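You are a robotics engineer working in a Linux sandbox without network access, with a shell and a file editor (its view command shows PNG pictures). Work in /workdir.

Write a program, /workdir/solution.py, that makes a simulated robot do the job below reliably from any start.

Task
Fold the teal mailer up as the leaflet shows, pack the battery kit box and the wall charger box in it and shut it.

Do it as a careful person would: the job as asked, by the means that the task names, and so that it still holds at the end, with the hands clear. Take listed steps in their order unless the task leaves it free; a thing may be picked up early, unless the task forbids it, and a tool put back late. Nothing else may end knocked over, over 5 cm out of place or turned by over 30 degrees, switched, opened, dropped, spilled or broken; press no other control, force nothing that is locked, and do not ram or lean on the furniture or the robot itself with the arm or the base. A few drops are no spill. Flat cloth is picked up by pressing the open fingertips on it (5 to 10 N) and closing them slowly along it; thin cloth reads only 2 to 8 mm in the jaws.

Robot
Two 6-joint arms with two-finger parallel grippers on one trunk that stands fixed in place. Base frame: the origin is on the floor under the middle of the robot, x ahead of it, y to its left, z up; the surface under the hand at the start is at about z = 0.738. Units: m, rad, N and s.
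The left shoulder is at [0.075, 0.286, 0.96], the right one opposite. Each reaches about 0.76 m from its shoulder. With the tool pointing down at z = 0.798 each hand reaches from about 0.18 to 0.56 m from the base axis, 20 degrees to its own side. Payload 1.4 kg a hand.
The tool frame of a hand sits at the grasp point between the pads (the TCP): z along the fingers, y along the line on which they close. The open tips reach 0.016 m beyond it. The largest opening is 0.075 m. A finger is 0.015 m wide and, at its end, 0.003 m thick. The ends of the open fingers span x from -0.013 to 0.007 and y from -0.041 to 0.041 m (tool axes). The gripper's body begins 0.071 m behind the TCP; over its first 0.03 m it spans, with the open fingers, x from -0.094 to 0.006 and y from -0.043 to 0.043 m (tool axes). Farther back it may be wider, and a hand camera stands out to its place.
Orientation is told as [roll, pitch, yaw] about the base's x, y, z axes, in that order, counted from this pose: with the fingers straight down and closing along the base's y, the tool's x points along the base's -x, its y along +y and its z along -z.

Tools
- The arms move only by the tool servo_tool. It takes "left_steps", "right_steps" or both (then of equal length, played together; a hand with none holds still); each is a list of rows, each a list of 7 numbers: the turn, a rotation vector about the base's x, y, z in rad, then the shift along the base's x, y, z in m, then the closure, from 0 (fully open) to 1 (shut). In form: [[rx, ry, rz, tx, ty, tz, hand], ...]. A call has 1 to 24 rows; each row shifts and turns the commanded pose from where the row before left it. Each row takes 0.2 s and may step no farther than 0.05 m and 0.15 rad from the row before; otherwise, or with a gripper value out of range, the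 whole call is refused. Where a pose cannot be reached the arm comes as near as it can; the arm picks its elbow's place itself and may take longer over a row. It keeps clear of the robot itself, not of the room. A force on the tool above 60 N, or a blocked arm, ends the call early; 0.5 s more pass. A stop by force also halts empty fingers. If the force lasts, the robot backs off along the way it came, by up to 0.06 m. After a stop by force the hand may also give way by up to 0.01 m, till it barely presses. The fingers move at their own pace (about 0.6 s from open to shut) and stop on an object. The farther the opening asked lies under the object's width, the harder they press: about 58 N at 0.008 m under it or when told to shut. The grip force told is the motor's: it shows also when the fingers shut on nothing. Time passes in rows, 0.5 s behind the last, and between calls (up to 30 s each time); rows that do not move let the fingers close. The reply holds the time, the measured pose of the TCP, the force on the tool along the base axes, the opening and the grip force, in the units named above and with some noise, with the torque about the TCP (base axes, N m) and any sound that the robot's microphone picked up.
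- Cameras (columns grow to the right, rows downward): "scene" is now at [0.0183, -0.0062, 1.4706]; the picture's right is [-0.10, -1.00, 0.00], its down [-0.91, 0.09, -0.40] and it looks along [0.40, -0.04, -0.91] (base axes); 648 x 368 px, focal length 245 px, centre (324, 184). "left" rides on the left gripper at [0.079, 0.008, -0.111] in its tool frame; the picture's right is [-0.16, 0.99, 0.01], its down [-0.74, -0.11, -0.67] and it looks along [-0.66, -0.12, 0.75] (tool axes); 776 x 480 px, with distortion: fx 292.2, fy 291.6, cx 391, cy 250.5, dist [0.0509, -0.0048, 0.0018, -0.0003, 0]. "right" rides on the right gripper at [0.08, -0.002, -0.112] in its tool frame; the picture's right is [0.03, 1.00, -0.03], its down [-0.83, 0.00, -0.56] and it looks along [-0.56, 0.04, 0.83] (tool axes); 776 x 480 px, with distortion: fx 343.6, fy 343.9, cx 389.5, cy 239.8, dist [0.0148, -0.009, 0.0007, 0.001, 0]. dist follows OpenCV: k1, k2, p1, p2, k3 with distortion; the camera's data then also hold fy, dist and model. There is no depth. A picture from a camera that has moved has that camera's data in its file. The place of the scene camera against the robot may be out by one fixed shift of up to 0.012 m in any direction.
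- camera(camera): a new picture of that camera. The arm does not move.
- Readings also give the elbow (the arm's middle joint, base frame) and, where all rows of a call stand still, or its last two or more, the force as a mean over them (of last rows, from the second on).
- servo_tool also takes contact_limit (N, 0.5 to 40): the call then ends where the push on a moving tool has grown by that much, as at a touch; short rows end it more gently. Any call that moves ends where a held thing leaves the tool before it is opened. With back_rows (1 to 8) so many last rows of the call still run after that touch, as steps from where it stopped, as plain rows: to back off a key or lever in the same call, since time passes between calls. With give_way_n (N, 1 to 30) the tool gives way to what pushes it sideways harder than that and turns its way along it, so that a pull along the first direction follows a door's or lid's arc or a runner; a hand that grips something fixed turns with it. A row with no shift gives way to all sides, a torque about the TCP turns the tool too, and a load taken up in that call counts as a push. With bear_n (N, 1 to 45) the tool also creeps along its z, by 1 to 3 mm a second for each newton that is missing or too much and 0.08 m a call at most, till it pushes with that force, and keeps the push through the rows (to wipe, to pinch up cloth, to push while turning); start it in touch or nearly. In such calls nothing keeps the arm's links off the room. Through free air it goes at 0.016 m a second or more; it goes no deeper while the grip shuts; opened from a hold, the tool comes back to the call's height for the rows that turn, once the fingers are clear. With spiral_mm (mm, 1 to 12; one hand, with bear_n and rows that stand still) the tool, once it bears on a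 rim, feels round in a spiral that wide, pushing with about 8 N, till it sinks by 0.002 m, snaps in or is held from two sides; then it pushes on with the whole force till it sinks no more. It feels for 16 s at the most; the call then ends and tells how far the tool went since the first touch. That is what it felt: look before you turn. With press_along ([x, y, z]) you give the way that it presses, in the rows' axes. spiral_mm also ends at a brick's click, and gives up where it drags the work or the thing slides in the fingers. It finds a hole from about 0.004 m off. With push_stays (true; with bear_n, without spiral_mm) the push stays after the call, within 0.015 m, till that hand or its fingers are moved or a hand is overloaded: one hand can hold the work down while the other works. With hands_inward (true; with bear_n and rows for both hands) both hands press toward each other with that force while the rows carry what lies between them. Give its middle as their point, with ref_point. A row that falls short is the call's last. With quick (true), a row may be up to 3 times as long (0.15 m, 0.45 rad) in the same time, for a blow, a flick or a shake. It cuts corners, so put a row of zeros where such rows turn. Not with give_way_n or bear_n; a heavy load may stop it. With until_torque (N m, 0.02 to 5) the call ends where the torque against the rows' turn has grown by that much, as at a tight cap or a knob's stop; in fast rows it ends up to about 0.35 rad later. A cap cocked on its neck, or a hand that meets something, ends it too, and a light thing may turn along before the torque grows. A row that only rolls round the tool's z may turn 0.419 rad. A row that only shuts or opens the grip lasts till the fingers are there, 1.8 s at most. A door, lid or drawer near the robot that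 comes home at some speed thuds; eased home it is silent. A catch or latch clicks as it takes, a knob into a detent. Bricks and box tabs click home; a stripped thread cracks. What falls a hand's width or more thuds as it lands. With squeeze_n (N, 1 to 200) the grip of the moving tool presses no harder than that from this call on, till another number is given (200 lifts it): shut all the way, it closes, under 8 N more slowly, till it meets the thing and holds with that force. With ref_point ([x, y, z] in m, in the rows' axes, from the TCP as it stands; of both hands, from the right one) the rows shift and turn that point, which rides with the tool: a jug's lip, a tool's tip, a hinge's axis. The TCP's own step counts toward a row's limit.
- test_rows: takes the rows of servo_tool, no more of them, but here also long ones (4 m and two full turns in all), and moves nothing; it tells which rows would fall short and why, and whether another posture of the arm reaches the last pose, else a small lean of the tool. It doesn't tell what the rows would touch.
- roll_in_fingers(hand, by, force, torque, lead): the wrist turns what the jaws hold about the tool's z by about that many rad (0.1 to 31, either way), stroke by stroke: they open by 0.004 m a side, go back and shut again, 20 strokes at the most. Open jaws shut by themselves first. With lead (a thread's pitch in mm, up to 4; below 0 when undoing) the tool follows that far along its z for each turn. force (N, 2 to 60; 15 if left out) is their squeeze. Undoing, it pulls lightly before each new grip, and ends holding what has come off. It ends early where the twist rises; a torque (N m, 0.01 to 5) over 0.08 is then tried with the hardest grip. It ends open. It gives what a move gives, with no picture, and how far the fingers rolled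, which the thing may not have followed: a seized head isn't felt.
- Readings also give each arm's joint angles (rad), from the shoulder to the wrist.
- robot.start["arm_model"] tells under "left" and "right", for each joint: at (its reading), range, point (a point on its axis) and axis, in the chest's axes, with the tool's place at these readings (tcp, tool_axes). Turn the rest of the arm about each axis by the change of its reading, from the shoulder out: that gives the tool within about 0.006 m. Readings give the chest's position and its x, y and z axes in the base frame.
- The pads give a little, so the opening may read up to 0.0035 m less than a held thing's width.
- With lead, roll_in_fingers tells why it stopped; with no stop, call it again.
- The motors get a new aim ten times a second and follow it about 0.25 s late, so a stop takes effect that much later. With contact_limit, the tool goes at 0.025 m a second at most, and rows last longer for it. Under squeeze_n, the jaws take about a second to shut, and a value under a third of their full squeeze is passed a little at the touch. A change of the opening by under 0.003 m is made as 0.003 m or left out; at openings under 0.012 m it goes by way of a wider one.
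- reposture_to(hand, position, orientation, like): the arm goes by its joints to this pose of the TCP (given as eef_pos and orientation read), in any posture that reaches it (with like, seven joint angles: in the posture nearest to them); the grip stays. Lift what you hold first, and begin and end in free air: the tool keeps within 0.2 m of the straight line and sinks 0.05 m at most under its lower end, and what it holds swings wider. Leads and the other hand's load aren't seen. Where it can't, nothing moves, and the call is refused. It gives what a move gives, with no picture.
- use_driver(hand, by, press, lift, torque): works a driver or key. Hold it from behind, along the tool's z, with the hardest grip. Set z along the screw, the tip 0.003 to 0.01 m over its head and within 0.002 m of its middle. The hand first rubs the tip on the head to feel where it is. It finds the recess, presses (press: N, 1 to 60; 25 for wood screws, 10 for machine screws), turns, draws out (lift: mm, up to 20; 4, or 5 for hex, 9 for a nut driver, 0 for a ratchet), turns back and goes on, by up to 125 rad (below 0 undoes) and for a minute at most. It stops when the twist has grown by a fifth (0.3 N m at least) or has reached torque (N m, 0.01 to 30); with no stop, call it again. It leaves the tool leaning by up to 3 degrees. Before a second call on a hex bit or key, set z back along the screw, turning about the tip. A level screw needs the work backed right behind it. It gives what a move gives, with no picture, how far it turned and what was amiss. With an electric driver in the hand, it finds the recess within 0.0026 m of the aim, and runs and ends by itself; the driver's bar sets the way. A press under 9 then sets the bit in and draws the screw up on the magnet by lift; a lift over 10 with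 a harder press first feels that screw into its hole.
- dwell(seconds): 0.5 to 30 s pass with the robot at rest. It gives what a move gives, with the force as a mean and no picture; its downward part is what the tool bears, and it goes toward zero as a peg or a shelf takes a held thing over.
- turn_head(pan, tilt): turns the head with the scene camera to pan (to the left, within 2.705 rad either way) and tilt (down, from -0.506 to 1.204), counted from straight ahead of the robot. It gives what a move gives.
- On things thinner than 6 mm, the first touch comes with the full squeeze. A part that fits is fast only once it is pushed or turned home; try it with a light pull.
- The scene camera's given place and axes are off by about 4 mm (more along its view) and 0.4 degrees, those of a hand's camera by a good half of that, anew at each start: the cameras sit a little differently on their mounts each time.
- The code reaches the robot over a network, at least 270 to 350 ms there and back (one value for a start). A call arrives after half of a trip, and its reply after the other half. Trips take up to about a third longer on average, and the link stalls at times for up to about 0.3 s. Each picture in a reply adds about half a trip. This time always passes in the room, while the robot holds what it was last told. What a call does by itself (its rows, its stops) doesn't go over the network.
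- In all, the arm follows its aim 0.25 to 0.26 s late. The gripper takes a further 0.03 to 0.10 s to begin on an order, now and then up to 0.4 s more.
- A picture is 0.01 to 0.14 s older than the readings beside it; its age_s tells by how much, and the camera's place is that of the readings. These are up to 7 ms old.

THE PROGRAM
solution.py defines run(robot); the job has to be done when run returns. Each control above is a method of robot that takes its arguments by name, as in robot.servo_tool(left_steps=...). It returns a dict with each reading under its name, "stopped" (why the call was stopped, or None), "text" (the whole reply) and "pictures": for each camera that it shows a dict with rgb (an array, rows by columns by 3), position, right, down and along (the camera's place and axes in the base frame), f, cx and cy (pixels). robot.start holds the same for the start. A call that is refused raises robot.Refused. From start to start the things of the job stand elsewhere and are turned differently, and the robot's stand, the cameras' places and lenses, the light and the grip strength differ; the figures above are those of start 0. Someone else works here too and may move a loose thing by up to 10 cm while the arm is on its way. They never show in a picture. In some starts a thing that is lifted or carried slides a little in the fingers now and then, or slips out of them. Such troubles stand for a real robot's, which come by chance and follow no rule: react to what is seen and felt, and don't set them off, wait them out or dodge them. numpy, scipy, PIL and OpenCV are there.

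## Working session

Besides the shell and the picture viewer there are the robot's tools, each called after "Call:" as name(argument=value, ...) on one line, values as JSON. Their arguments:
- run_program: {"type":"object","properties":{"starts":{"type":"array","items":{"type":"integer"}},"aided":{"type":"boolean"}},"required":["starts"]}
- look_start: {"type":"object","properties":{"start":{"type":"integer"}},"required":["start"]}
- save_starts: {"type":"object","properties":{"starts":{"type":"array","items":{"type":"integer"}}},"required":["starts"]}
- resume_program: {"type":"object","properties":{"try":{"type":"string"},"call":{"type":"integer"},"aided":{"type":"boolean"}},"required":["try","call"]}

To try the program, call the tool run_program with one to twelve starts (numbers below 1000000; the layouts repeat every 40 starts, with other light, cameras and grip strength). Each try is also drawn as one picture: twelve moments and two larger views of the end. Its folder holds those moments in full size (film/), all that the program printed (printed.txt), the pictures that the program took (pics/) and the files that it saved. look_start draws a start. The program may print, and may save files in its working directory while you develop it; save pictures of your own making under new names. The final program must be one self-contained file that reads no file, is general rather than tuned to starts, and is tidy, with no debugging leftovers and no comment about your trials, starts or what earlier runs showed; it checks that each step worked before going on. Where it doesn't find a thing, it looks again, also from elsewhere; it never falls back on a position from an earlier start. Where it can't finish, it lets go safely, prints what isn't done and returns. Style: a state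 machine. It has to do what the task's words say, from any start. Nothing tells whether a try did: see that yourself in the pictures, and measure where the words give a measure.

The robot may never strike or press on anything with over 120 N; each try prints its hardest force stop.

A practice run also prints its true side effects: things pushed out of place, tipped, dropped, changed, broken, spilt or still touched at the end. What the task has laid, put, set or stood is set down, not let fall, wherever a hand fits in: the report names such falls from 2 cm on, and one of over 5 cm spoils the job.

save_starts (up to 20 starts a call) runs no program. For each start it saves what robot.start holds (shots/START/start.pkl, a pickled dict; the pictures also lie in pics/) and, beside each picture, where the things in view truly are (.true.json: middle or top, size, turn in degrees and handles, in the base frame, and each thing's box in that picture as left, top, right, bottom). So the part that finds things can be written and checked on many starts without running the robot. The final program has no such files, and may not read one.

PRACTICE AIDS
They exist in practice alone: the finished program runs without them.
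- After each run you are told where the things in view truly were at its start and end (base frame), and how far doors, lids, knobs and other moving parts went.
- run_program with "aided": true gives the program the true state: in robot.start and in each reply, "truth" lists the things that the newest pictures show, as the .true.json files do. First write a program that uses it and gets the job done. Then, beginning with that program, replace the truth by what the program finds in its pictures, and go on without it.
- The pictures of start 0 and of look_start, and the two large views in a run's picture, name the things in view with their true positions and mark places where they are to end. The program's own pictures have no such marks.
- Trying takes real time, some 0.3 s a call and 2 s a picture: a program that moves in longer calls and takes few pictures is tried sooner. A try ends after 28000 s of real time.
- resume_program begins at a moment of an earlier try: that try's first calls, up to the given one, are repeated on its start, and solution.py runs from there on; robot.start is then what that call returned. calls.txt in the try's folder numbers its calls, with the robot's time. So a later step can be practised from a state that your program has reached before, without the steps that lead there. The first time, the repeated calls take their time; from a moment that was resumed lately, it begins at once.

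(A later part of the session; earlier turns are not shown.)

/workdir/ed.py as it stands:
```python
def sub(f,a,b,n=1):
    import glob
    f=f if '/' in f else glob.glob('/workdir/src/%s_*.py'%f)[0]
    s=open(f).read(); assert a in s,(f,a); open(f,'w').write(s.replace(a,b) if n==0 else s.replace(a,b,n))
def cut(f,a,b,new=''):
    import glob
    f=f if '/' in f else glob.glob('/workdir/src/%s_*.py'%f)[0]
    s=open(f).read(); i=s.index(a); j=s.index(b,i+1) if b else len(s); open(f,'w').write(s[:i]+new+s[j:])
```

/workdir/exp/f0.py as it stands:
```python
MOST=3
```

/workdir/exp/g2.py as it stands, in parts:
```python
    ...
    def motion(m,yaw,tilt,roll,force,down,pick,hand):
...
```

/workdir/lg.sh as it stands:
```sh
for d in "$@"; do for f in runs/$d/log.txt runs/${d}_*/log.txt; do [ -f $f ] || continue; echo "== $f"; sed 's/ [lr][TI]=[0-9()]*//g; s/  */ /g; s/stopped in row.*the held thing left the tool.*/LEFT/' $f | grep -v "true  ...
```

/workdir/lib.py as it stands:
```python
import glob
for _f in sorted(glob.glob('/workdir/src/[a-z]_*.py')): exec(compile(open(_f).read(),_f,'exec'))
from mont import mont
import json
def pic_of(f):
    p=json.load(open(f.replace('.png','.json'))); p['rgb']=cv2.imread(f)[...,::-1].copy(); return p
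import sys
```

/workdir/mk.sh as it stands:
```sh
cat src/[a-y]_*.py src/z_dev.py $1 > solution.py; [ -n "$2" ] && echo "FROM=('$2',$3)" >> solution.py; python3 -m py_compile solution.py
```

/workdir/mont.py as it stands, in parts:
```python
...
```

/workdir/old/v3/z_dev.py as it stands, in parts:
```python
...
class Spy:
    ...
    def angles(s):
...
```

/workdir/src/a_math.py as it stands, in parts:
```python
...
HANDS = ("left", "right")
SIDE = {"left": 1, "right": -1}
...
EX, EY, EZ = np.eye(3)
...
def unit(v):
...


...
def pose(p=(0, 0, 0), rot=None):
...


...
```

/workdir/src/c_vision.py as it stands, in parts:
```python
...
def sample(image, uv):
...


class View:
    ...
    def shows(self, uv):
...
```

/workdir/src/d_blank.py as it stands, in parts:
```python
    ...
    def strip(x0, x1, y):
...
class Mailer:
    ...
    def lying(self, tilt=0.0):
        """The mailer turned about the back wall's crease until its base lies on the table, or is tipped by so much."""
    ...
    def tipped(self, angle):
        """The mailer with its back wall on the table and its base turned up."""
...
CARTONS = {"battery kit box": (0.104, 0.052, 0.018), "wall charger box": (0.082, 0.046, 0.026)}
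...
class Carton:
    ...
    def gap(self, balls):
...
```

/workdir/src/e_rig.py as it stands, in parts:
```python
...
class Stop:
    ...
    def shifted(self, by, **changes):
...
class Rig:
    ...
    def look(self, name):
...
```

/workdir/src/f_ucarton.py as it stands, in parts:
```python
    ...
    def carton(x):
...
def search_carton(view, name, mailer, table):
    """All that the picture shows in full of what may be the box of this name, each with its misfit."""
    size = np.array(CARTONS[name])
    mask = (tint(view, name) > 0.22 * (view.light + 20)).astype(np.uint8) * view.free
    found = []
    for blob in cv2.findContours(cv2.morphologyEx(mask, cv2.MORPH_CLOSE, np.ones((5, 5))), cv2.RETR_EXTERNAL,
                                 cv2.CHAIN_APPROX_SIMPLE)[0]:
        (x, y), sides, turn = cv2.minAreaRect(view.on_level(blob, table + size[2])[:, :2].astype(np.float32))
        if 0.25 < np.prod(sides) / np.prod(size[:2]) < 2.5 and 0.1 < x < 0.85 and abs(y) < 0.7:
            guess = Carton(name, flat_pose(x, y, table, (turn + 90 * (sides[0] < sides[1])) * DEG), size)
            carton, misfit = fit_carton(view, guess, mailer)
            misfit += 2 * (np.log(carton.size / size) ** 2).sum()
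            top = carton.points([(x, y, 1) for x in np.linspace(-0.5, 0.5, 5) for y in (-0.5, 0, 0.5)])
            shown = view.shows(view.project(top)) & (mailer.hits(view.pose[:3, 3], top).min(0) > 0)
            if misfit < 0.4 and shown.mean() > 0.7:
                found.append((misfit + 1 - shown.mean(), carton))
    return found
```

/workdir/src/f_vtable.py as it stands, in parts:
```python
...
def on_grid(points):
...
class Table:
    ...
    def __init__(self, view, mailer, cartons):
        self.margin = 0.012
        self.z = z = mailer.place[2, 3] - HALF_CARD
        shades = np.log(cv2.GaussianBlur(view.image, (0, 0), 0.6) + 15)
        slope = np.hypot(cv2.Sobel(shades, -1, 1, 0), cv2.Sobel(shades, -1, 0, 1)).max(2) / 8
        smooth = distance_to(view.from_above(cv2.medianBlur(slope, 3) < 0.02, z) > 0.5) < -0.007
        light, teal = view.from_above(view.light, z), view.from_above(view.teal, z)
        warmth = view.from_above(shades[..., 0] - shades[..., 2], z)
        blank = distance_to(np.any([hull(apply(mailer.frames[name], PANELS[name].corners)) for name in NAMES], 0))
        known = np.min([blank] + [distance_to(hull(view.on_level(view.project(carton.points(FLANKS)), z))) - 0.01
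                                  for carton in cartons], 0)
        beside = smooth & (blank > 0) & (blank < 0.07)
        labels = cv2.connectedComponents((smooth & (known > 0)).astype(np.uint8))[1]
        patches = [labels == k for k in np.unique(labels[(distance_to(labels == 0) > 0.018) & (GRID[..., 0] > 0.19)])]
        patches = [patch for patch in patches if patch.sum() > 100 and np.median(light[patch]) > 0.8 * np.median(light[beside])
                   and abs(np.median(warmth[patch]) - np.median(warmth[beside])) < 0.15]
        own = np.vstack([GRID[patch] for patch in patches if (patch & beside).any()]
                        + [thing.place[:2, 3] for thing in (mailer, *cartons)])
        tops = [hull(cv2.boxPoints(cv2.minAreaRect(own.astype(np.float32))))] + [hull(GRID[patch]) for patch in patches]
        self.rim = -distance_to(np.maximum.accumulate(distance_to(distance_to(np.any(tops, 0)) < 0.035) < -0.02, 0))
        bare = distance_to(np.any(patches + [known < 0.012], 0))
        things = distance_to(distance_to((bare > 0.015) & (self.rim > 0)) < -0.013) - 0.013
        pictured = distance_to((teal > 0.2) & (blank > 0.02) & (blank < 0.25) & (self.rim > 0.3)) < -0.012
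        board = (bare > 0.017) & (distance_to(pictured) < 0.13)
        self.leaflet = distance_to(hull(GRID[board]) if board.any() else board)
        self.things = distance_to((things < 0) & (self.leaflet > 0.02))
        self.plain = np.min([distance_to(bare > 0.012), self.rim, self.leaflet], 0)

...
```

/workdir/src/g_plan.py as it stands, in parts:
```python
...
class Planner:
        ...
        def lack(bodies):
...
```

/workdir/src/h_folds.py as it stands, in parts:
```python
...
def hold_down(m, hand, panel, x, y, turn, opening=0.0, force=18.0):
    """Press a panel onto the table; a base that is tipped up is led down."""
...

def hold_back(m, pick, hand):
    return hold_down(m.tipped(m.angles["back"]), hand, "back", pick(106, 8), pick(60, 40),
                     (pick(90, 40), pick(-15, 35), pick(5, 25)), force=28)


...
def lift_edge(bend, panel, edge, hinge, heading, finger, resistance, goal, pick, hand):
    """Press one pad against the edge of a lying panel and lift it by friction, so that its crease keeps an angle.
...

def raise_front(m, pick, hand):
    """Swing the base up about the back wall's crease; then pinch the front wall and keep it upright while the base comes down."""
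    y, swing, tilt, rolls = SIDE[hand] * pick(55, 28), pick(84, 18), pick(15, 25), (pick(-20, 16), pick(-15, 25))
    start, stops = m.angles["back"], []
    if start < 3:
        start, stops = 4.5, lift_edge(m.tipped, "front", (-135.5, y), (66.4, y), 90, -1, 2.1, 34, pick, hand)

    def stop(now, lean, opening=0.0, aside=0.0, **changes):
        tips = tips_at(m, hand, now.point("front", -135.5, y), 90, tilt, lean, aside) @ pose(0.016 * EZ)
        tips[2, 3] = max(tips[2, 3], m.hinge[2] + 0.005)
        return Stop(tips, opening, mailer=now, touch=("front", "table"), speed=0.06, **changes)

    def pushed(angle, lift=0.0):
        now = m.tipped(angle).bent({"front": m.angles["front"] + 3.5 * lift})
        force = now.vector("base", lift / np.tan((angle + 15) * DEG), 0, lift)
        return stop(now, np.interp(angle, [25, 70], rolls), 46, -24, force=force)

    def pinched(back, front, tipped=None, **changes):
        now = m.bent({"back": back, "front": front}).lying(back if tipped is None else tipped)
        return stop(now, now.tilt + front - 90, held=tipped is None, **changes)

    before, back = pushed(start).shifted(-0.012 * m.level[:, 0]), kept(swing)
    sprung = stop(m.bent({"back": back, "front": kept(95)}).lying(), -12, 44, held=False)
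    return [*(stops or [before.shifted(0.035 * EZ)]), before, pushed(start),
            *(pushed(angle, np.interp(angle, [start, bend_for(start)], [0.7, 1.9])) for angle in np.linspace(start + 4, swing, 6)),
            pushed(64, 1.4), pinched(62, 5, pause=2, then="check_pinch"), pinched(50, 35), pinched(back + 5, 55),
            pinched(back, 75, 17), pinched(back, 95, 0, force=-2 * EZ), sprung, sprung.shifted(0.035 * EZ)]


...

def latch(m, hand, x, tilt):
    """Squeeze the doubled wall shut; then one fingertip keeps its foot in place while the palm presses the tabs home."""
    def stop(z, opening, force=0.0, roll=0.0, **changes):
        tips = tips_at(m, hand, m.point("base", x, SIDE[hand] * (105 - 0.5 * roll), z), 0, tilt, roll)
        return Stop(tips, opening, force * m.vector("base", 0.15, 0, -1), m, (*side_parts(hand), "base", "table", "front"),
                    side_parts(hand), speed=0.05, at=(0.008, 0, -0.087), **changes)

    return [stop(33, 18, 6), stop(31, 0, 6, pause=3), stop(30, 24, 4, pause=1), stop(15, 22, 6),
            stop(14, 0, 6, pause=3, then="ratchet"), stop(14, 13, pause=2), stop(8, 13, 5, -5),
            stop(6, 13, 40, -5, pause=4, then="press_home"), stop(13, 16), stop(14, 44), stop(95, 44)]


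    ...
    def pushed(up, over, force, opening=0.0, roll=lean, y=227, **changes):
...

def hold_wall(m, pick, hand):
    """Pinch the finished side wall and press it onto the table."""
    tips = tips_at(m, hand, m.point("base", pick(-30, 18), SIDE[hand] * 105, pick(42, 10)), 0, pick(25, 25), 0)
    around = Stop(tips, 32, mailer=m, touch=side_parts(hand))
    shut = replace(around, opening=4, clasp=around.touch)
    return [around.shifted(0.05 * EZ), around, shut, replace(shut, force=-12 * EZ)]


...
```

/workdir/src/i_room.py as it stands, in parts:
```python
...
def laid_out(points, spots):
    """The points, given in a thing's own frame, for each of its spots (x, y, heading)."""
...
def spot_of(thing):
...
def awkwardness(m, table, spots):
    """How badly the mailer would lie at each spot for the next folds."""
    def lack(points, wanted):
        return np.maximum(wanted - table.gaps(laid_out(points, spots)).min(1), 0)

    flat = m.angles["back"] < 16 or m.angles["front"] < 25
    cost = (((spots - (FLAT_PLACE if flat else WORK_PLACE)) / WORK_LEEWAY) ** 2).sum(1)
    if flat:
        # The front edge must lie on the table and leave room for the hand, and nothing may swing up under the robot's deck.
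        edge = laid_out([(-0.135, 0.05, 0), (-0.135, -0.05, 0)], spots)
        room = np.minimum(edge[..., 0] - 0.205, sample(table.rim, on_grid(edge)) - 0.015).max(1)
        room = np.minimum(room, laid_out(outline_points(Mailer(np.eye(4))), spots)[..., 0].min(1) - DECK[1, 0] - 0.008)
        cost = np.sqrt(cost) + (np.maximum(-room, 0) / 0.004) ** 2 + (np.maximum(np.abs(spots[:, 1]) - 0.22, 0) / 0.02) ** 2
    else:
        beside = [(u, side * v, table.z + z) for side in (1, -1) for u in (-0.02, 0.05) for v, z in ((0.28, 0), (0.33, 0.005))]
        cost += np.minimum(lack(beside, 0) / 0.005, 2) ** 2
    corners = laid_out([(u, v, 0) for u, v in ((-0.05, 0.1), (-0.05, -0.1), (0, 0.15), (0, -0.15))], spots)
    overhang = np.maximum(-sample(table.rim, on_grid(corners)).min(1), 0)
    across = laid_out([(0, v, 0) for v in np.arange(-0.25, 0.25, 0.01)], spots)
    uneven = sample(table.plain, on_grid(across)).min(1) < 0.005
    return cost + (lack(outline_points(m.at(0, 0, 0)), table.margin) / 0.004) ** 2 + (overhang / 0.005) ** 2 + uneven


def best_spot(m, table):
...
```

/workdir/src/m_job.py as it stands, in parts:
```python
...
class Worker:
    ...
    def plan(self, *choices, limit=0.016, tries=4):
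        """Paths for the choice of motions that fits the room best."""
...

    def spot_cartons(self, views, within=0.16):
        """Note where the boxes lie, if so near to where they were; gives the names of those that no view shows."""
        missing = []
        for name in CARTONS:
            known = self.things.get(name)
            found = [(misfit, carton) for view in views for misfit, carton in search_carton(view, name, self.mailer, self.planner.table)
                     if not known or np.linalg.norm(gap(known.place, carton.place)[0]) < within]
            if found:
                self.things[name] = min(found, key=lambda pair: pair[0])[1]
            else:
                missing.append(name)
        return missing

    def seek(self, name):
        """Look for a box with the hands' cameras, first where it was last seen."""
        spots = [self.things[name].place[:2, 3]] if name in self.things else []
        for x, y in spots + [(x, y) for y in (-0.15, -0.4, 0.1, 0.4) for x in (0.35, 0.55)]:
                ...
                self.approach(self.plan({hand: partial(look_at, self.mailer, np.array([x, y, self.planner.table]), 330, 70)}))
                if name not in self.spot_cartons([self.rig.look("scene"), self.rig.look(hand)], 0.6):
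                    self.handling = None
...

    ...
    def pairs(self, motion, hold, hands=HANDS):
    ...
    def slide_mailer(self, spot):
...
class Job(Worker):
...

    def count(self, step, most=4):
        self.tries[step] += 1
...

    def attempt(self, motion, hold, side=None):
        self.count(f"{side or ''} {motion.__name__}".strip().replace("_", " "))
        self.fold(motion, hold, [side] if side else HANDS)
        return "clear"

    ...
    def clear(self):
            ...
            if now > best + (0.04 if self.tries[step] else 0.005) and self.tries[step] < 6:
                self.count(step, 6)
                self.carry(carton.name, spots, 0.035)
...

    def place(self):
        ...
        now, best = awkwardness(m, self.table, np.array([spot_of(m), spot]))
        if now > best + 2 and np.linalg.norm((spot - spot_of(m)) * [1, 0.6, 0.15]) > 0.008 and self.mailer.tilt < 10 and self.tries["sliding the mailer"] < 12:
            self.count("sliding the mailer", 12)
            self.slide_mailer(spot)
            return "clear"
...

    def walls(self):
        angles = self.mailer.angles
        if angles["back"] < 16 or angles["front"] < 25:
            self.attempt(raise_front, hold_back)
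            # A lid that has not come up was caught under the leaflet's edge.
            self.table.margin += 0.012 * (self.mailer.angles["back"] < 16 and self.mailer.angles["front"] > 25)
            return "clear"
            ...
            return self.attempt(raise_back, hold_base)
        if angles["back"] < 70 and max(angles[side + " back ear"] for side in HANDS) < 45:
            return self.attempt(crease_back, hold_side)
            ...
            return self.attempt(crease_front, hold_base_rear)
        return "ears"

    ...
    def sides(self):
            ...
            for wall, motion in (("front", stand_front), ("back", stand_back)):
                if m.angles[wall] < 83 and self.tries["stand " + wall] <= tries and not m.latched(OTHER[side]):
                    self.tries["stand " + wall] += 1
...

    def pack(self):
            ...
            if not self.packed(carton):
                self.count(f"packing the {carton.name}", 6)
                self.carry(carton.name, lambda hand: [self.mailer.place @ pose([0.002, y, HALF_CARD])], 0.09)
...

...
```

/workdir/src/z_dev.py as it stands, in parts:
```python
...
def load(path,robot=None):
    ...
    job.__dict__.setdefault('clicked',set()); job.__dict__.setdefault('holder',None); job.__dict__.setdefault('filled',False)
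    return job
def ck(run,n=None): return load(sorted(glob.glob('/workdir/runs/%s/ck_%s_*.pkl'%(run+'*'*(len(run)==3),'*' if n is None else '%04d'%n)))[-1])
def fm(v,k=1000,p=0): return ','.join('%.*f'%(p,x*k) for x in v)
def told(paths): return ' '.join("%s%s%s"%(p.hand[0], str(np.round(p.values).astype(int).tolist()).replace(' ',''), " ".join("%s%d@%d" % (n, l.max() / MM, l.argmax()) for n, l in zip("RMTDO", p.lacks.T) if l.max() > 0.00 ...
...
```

```bash
cd /workdir && cp src/h_folds.py tmp/h_folds_108.py && python3 - <<'E'
from ed import *
s=open('src_bak_093/h_folds.py').read()
old=s[s.index('def latch'):s.index('def hold_wall')]
cut('h','def latch','def hold_wall',old)
# carton sightings
sub('src/f_ucarton.py',"""        if 0.25 < np.prod(sides) / np.prod(size[:2]) < 2.5 and 0.1 < x < 0.85 and abs(y) < 0.7:""",
"""        steep = unit(view.pose[:3, 3] - [x, y, table])[2] > 0.57
        if steep and 0.25 < np.prod(sides) / np.prod(size[:2]) < 2.5 and 0.1 < x < 0.85 and abs(y) < 0.7:""")
cut('m','    def spot_cartons','            if found:','''    def spot_cartons(self, views, sought=None):
        """Note where the boxes lie; gives the names of those that no view shows.

        Unless a box is sought, it only counts if it is seen clearly and near to where it was."""
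        missing = []
        for name in CARTONS:
            known = name != sought and self.things.get(name)
            found = [(misfit, carton) for view in views for misfit, carton in search_carton(view, name, self.mailer, self.planner.table)
                     if not known or (misfit < 0.25 and np.linalg.norm(gap(known.place, carton.place)[0]) < 0.16)]
''')
sub('m','self.rig.look(hand)], 0.6):','self.rig.look(hand)], name):')
E
sh lg.sh 100_start23 100_start37 | grep -v "^  box" | tail -50; tail -30 runs/100_start23/moves.txt | cut -c1-180
```

```text
== runs/100_start23/log.txt
 box b 316,1 81 
 box w 643,60 -152 
64 PLAN draw_carton l[45] 0s
67 PLAN draw_carton l[47] 0s
70 PLAN draw_carton l[47] 0s
 box w 545,154 -151 was 553,151 -152
 [99] LEFT
In state clear: LEFT
 106 saw 0.77 @324,345/0.9 0s
 box w 551,218 -163 was 538,160 0
 115 saw 0.86 0s
 box w 550,214 -163 was 552,220 -163
 box b 403,-434 1 was 401,-424 -0
144 PLAN drag l[30,5] r[51,19] 0s
 164 saw 0.93 @384,186/-23.1 1s
200 PLAN raise_front l[57,70,14,-25,5] r[112,93,90,3,-12] B3@20 6s
In state walls: the fingers have missed the card
 220 saw 0.92 @395,190/-27.1 1s
 box b 403,-423 -2 was 403,-434 1
 225 saw 0.91 1s
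225 PLAN drag l[30,5] r[30,5] 0s
 242 saw 0.93 @380,185/-21.0 0s
242 PLAN drag l[30,5] r[30,5] 0s
 260 saw 0.91 @390,184/-25.0 0s
260 PLAN raise_front l[48,82,14,-12,5] r[105,94,93,11,8] 11s
In state walls: the fingers have missed the card
 280 saw 0.90 @401,186/-28.7 tilt6.4 F=-0 B=6 1s
 285 saw 0.91 tilt6.2 1s
END clear 285 real 719 cpu 58
== runs/100_start37/log.txt
 box b 653,107 -69 
 box w 380,-104 154 
65 PLAN draw_carton l[48] 0s
68 PLAN draw_carton l[47] 0s
109 PLAN drag l[30,5] r[30,5] 0s
 127 saw 0.97 @397,96/6.8 1s
163 PLAN raise_front r[70,78,19,-24,16] l[105,83,69,-4,7] 4s
In state walls: the fingers have missed the card
 183 saw 0.92 @400,92/8.3 1s
 188 saw 0.97 1s
188 PLAN raise_front r[64,84,22,-22,17] l[106,75,78,-1,6] 9s
In state walls: the fingers have missed the card
 208 saw 0.92 @402,90/9.5 1s
 213 saw 0.96 1s
213 PLAN raise_front r[62,82,19,-16,14] l[106,71,82,3,8] 7s
In state walls: the fingers have missed the card
 232 saw 0.93 1s
 237 saw 0.96 1s
END clear 237 real 662 cpu 56
158 |l 59,30,-2 e-8.1,0.7,-1.4 F2,0,2 p-3,1,-2 w0.0 q2.10 |r 69,-365,1 e15.4,-23.4,0.4 F3,2,1 p2,-3,-2 w0.0 q1.78
159 |l 64,42,37 e3.1,-0.5,-2.0 F0,-0,-1 p0,0,0 w0.0 q2.07 |r 66,-349,44 e7.8,6.3,3.7 F0,1,-1 p0,0,0 w0.0 q1.76
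203 |r 108,-102,-4 e-3.9,-8.4,-6.4 F1,1,30 p0,0,-28 w0.0 q0.59
206 |l -109,50,10 e-2.2,-1.7,-2.0 F0,1,2 p0,0,0 w75.0 q2.63 |r 108,-102,-5 e-4.0,-8.6,-6.6 F1,2,29 p0,0,-28 w0.0 q0.59
210 |l -100,59,16 e6.5,7.2,1.2 F-5,2,-3 p6,-0,1 w59.4 q2.62 |r 107,-102,-4 e-4.3,-9.1,-6.1 F4,1,29 p-3,0,-28 w0.0 q0.60
213 |l -14,55,170 e2.7,1.5,3.3 F2,1,0 p0,0,0 w0.0 q2.20 |r 108,-103,-5 e-3.8,-9.8,-7.0 F-1,-1,29 p0,0,-28 w0.0 q0.60
215 |l -46,77,283 e2.8,0.2,1.2 F-0,-0,-2 p0,0,0 w0.0 q1.82 |r 109,-101,-0 e2.7,2.6,7.7 F-1,-3,15 p0,0,-10 w0.0 q0.57
217 |r 99,-98,72 e1.7,-2.3,-10.8 F1,2,-1 p0,0,0 w0.0 q0.37
229 |l -84,179,11 e-1.7,-1.6,0.2 F0,0,1 p0,0,0 w0.0 q2.01 |r 82,-182,12 e-0.4,-0.6,1.0 F-0,-0,1 p0,0,0 w0.0 q1.46
231 |l -84,179,-2 e-11.4,8.1,-1.2 F-5,0,2 p0,0,-2 w0.0 q2.01 |r 80,-183,-1 e8.0,-12.2,-0.4 F1,-5,3 p0,0,-2 w0.0 q1.44
232 |l -89,171,-1 e0.5,9.0,-0.4 F2,3,1 p-1,-1,-2 w0.0 q2.10 |r 77,-182,-2 e6.0,-11.1,-1.6 F-2,-4,2 p1,1,-2 w0.0 q1.45
233 |l -92,170,-2 e-3.2,7.8,-0.7 F4,3,1 p-3,-1,-2 w0.0 q2.10 |r 78,-182,-2 e7.0,-11.4,-1.7 F-2,-4,3 p2,0,-2 w0.0 q1.44
234 |l -108,160,-2 e-18.8,-2.1,-1.1 F3,2,0 p-5,-1,-2 w0.0 q2.11 |r 78,-182,-2 e7.4,-11.5,-1.7 F-2,-4,3 p2,0,-2 w0.0 q1.44
235 |l -120,157,-2 e-31.1,-5.3,-1.1 F0,-1,0 p-4,1,-2 w0.0 q2.12 |r 78,-182,-2 e7.5,-11.3,-1.7 F-2,-2,3 p2,0,-2 w0.0 q1.44
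236 |l -120,157,-2 e-30.5,-4.6,-0.8 F-1,-1,1 p-3,2,-2 w0.0 q2.12 |r 78,-182,-2 e7.7,-11.2,-1.7 F-2,-1,3 p2,-0,-2 w0.0 q1.44
237 |l -97,175,37 e3.0,3.3,-2.1 F0,-0,-2 p0,0,0 w0.0 q2.06 |r 82,-182,38 e-1.9,-1.1,-0.6 F-0,1,-2 p0,0,0 w0.0 q1.42
246 |l -84,180,11 e-1.8,-1.1,-0.2 F-0,-0,1 p0,0,0 w0.0 q2.17 |r 82,-181,13 e0.2,-0.4,1.7 F-1,1,2 p0,0,0 w0.0 q1.44
249 |l -82,175,-2 e-10.1,3.6,-1.1 F-2,1,2 p0,0,-2 w0.0 q2.16 |r 79,-183,-2 e7.2,-12.2,-0.6 F0,-5,2 p0,0,-2 w0.0 q1.42
250 |l -81,174,-2 e-20.7,-7.2,-1.1 F-6,-3,4 p1,1,-2 w0.0 q2.11 |r 73,-182,-2 e8.1,-14.1,-0.6 F-2,-5,3 p1,1,-2 w0.0 q1.44
251 |l -41,197,1 e19.3,15.4,2.2 F-2,-2,1 p2,2,-2 w0.0 q2.08 |r 73,-181,-2 e7.7,-14.0,-0.7 F-3,-6,4 p1,1,-2 w0.0 q1.43
252 |l -48,193,0 e12.9,12.1,1.2 F-1,-1,1 p1,2,-2 w0.0 q2.08 |r 72,-181,-1 e6.8,-13.5,-0.5 F-1,-6,4 p1,2,-2 w0.0 q1.43
253 |l -57,189,-1 e3.2,7.7,0.3 F1,-0,1 p-1,1,-2 w0.0 q2.08 |r 72,-181,-1 e6.9,-13.4,-0.4 F-1,-4,4 p1,2,-2 w0.0 q1.43
254 |l -66,184,-2 e-6.1,2.8,-0.7 F1,-2,4 p-2,1,-2 w0.0 q2.09 |r 72,-181,-1 e6.9,-13.4,-0.4 F-2,-7,4 p1,2,-2 w0.0 q1.43
255 |l -68,191,38 e2.4,-0.8,-1.5 F-0,-1,-2 p0,0,0 w0.0 q2.06 |r 75,-181,38 e-0.6,-2.5,-1.4 F0,1,-1 p0,0,0 w0.0 q1.42
263 |r 101,-98,-5 e-4.8,-3.9,-6.8 F1,4,29 p0,0,-28 w0.0 q0.69
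266 |l -107,42,17 e-1.1,-0.6,-1.2 F-0,1,2 p0,0,0 w75.0 q2.60 |r 101,-99,-6 e-4.7,-4.6,-8.1 F-2,1,28 p0,0,-28 w0.0 q0.70
269 |l -101,49,23 e5.0,6.4,2.4 F-5,3,-3 p6,0,1 w59.6 q2.59 |r 99,-98,-5 e-7.0,-3.7,-6.7 F3,3,29 p-3,-0,-28 w0.0 q0.70
273 |l -17,45,167 e-0.1,0.5,0.5 F2,1,1 p0,0,0 w0.0 q2.20 |r 101,-99,-5 e-4.1,-5.0,-7.2 F-0,-1,28 p0,0,-28 w0.0 q0.68
275 |l -49,68,278 e1.9,2.2,-0.5 F0,-1,-1 p0,0,0 w0.0 q1.82 |r 104,-97,1 e2.9,3.5,8.6 F-2,-4,13 p0,0,-10 w0.0 q0.65
277 |r 117,-111,120 e3.2,7.8,3.2 F1,2,-1 p0,0,0 w0.0 q0.33
```

```bash
cd /workdir && ls runs/100_start23/film | tail -4; ls runs/100_start23/pics | tail -6; python3 mont.py tmp/v.png 2 0.8 $(ls runs/100_start23/pics/*.png | tail -3) $(ls runs/100_start23/film/*.png | tail -1)
```

```text
08_458s.png
09_504s.png
10_572s.png
11_595s.png
319_left.json
319_left.png
320_right.json
320_right.png
321_scene.json
321_scene.png
```

View /workdir/tmp/v.png

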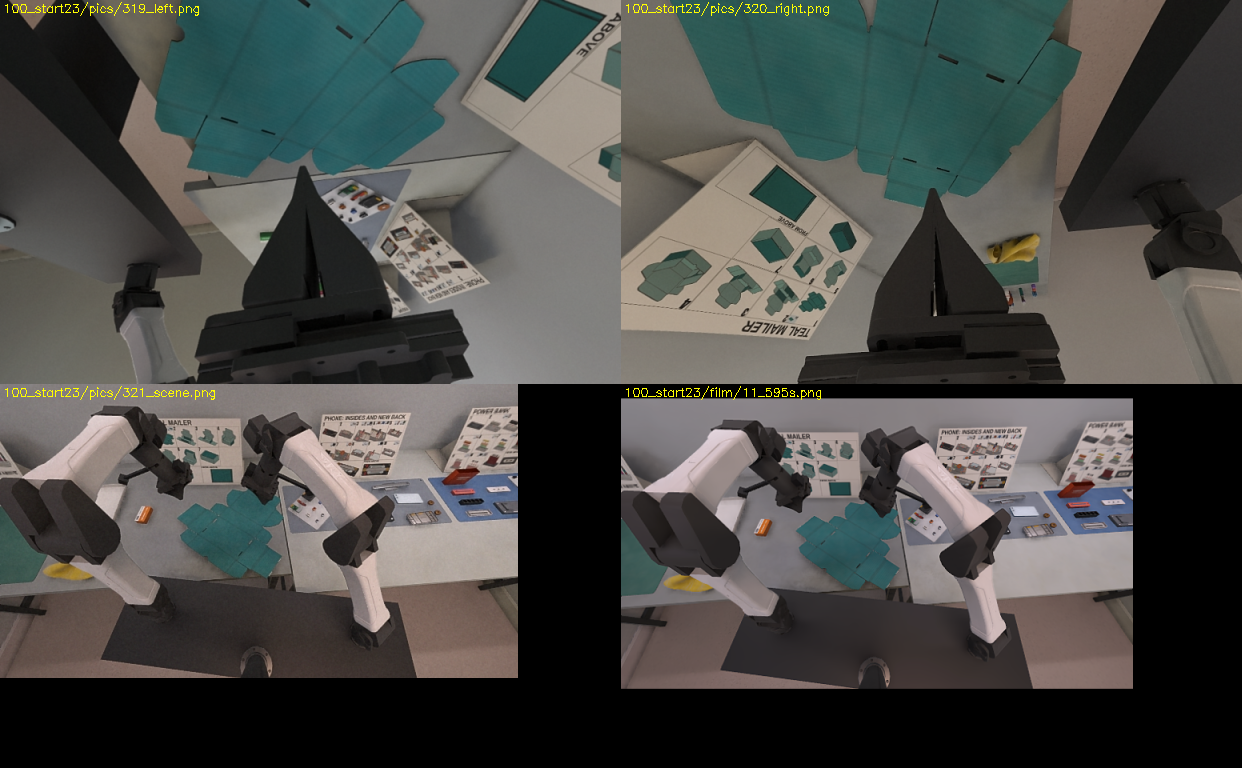

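```bash
cd /workdir && python3 - <<'E'
from ed import *
sub('h','''def hold_back(m, pick, hand):
    return hold_down(m.tipped(m.angles["back"]), hand, "back", pick(106, 8), pick(60, 40),
                     (pick(90, 40), pick(-15, 35), pick(5, 25)), force=28)
''','''def hold_back(m, pick, hand, aside=(60, 40)):
    return hold_down(m.tipped(m.angles["back"]), hand, "back", pick(106, 8), pick(*aside),
                     (pick(90, 40), pick(-15, 35), pick(5, 25)), force=28)


def hold_back_middle(m, pick, hand):
    return hold_back(m, pick, hand, (0, 12))
''')
sub('h','''def raise_front(m, pick, hand):''','''def lift_front(m, pick, hand):
    y = SIDE[hand] * pick(10, 15)
    return lift_edge(m.tipped, "front", (-135.5, y), (66.4, y), 90, -1, 2.1, 36, pick, hand)


def raise_front(m, pick, hand):''')
sub('h','''    start, stops = m.angles["back"], []
    if start < 3:
        start, stops = 4.5, lift_edge(m.tipped, "front", (-135.5, y), (66.4, y), 90, -1, 2.1, 34, pick, hand)
''','''    start = m.angles["back"]
''')
sub('h',"return [*(stops or [before.shifted(0.035 * EZ)]), before, pushed(start),","return [before.shifted(0.035 * EZ), replace(before, then=\"steady\"), pushed(start),")
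sub('i','''        # The front edge must lie on the table and leave room for the hand, and nothing may swing up under the robot's deck.
        edge = laid_out([(-0.135, 0.05, 0), (-0.135, -0.05, 0)], spots)
        room = np.minimum(edge[..., 0] - 0.205, sample(table.rim, on_grid(edge)) - 0.015).max(1)
''','''        # The front edge needs room for the hand and gives no hold where it is flush with the table's rim.
        # Nothing may swing up under the robot's deck.
        edge = laid_out([(-0.135, 0, 0)], spots)
        rim = sample(table.rim, on_grid(edge))[:, 0]
        room = np.minimum(edge[:, 0, 0] - 0.205, np.maximum(rim - 0.032, np.minimum(-rim, -0.005)))
''')
sub('i',"+ (overhang / 0.005) ** 2 + uneven\n","+ (overhang / 0.005) ** 2 + uneven + snags\n")
sub('i',"    return cost + (lack(outline","    snags = sum(3 * (np.linalg.norm((spots - snag) * [1, 1, 0.1], axis=1) < 0.02) for snag in table.snags)\n    return cost + (lack(outline")
sub('src/f_vtable.py',"        self.margin = 0.012\n","        self.margin, self.snags = 0.012, []\n")
sub('z',"    return job\ndef ck","    job.table and job.table.__dict__.setdefault('snags',[])\n    return job\ndef ck")
sub('m','''    def attempt(self, motion, hold, side=None):
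        self.count(f"{side or ''} {motion.__name__}".strip().replace("_", " "))
''','''    def attempt(self, motion, hold, side=None):
        self.count(f"{side or ''} {motion.__name__}".strip().replace("_", " "))
        self.tries["sliding the mailer"] = 0
''')
sub('m',"def count(self, step, most=4):","def count(self, step, most=6):")
sub('m',"self.count(step, 6)","self.count(step)")
sub('m','{carton.name}", 6)','{carton.name}")')
cut('m',"        if now > best + 2 and np","            self.slide_mailer(spot)",'''        slides, off = self.tries["sliding the mailer"], np.linalg.norm((spot - spot_of(m)) * [1, 0.6, 0.15])
        if now > best + 2 + slides ** 2 and off > 0.008 + 0.003 * slides and self.mailer.tilt < 10 and slides < 5:
            self.count("sliding the mailer")
''')
sub('m','''        angles = self.mailer.angles
        if angles["back"] < 16 or''','''        angles = self.mailer.angles
        if angles["back"] < 3 and angles["front"] < 25:
            self.table.snags += [spot_of(self.mailer)] * (self.tries["lift front"] > 0)
            return self.attempt(lift_front, hold_back_middle)
        if angles["back"] < 16 or''')
cut('m','''        if angles["back"] < 70 and max''','''        return "ears"''','''        for wall, motion, hold in (("back", crease_back, hold_side), ("front", crease_front, hold_base_rear)):
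            if angles[wall] < 86 - 4 * self.tries["crease " + wall] and max(angles[f"{side} {wall} ear"] for side in HANDS) < 45:
                return self.attempt(motion, hold)
''')
sub('m','if m.angles[wall] < 83 and','if m.angles[wall] < 80 and')
E
grep -n "def sample" -A8 src/c_vision.py; sed -n '/^class Mailer/,/def locate/p' src/d_blank.py
```

```text
13:def sample(image, uv):
14-    uv = uv.astype(np.float32)
15-    return cv2.remap(image, uv[..., 0], uv[..., 1], cv2.INTER_LINEAR, borderMode=cv2.BORDER_REPLICATE)
16-
17-
18-class View:
19-    """One picture with its camera."""
20-
21-    def __init__(self, name, picture):
class Mailer:
    """The pose of the mailer's base and the angle of each crease in degrees."""

    def __init__(self, place, angles=None):
        self.place = place
        self.angles = dict.fromkeys(NAMES[1:], 0.0) | (angles or {})
        self.frames = {"base": place}
        for name, angle in self.angles.items():
            panel = PANELS[name]
            turn = rotv(angle * DEG * panel.axis)
            self.frames[name] = self.frames[panel.parent] @ pose(panel.crease - turn @ panel.crease, turn)
        self.stack = np.array(list(self.frames.values()))
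        self.heading = np.arctan2(-place[0, 1], place[1, 1])
        self.tilt = np.arccos(min(place[2, 2], 1)) / DEG
        self.level = rotv(self.heading * EZ)
        self.hinge = apply(place, PANELS["back"].crease)

    def bent(self, angles):
        return Mailer(self.place, self.angles | angles)

    def at(self, x, y, heading):
        return Mailer(flat_pose(x, y, self.place[2, 3], heading), self.angles)

    def rolled(self, side):
        """An outer wall stays upright only if the inner wall is rolled over it."""
        return self.angles[side + " outer"] > 78

    def latched(self, side):
        return self.rolled(side) and self.angles[side + " top"] + self.angles[side + " inner"] > 160

    @property
    def closed(self):
        return self.angles["back"] + self.angles["lid"] > 176 and min(self.angles[name] for name in ("flap", "left wing", "right wing")) > 70

    def turned(self, angle):
        return Mailer(pose(self.place[:3, 3], rotv(angle * EZ) @ self.place[:3, :3]), self.angles)

    def lying(self, tilt=0.0):
        """The mailer turned about the back wall's crease until its base lies on the table, or is tipped by so much."""
        return Mailer(pose(self.hinge, self.level @ rotv(tilt * DEG * EY)) @ pose(-PANELS["back"].crease), self.angles)

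    def tipped(self, angle):
        """The mailer with its back wall on the table and its base turned up."""
        return self.bent({"back": angle}).lying(angle)

    def point(self, name, x, y, z=0.0):
        """Where the point of a panel is now that lies at x, y, z (mm) on the flat blank."""
        return apply(self.frames[name], np.array([x, y, z]) * MM)

    def vector(self, name, x, y, z):
        return self.frames[name][:3, :3] @ [x, y, z]

    def locate(self, points):
```

```bash
cd /workdir && echo "MOST=4" > exp/f0.py && sh mk.sh exp/f0.py && python3 - <<'E'
from lib import *
import time
job=ck('100_start37',163)
t=time.time()
p=job.plan(*job.pairs(lift_front,hold_back_middle),limit=9)
print(told(p),time.time()-t)
print(best_spot(job.mailer.lying(),job.table)*[1000,1000,57.3])
job=ck('100_start23',200)
p=job.plan(*job.pairs(lift_front,hold_back_middle),limit=9)
print(told(p),time.time()-t)
print(best_spot(job.mailer.lying(),job.table)*[1000,1000,57.3])
job.mailer=job.mailer.tipped(8)
p=job.plan(*job.pairs(raise_front,hold_back),limit=9)
print(told(p),time.time()-t)
E
```

```text
l[25,15] r[109,11,127,19,-19] 15.870514392852783
[395.  55.   4.]
l[11,18] r[106,5,112,17,-15] 18.51383948326111
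[355. 175.   8.]
l[55,82,15,-7,-15] r[103,68,88,14,6] 22.004506826400757
```

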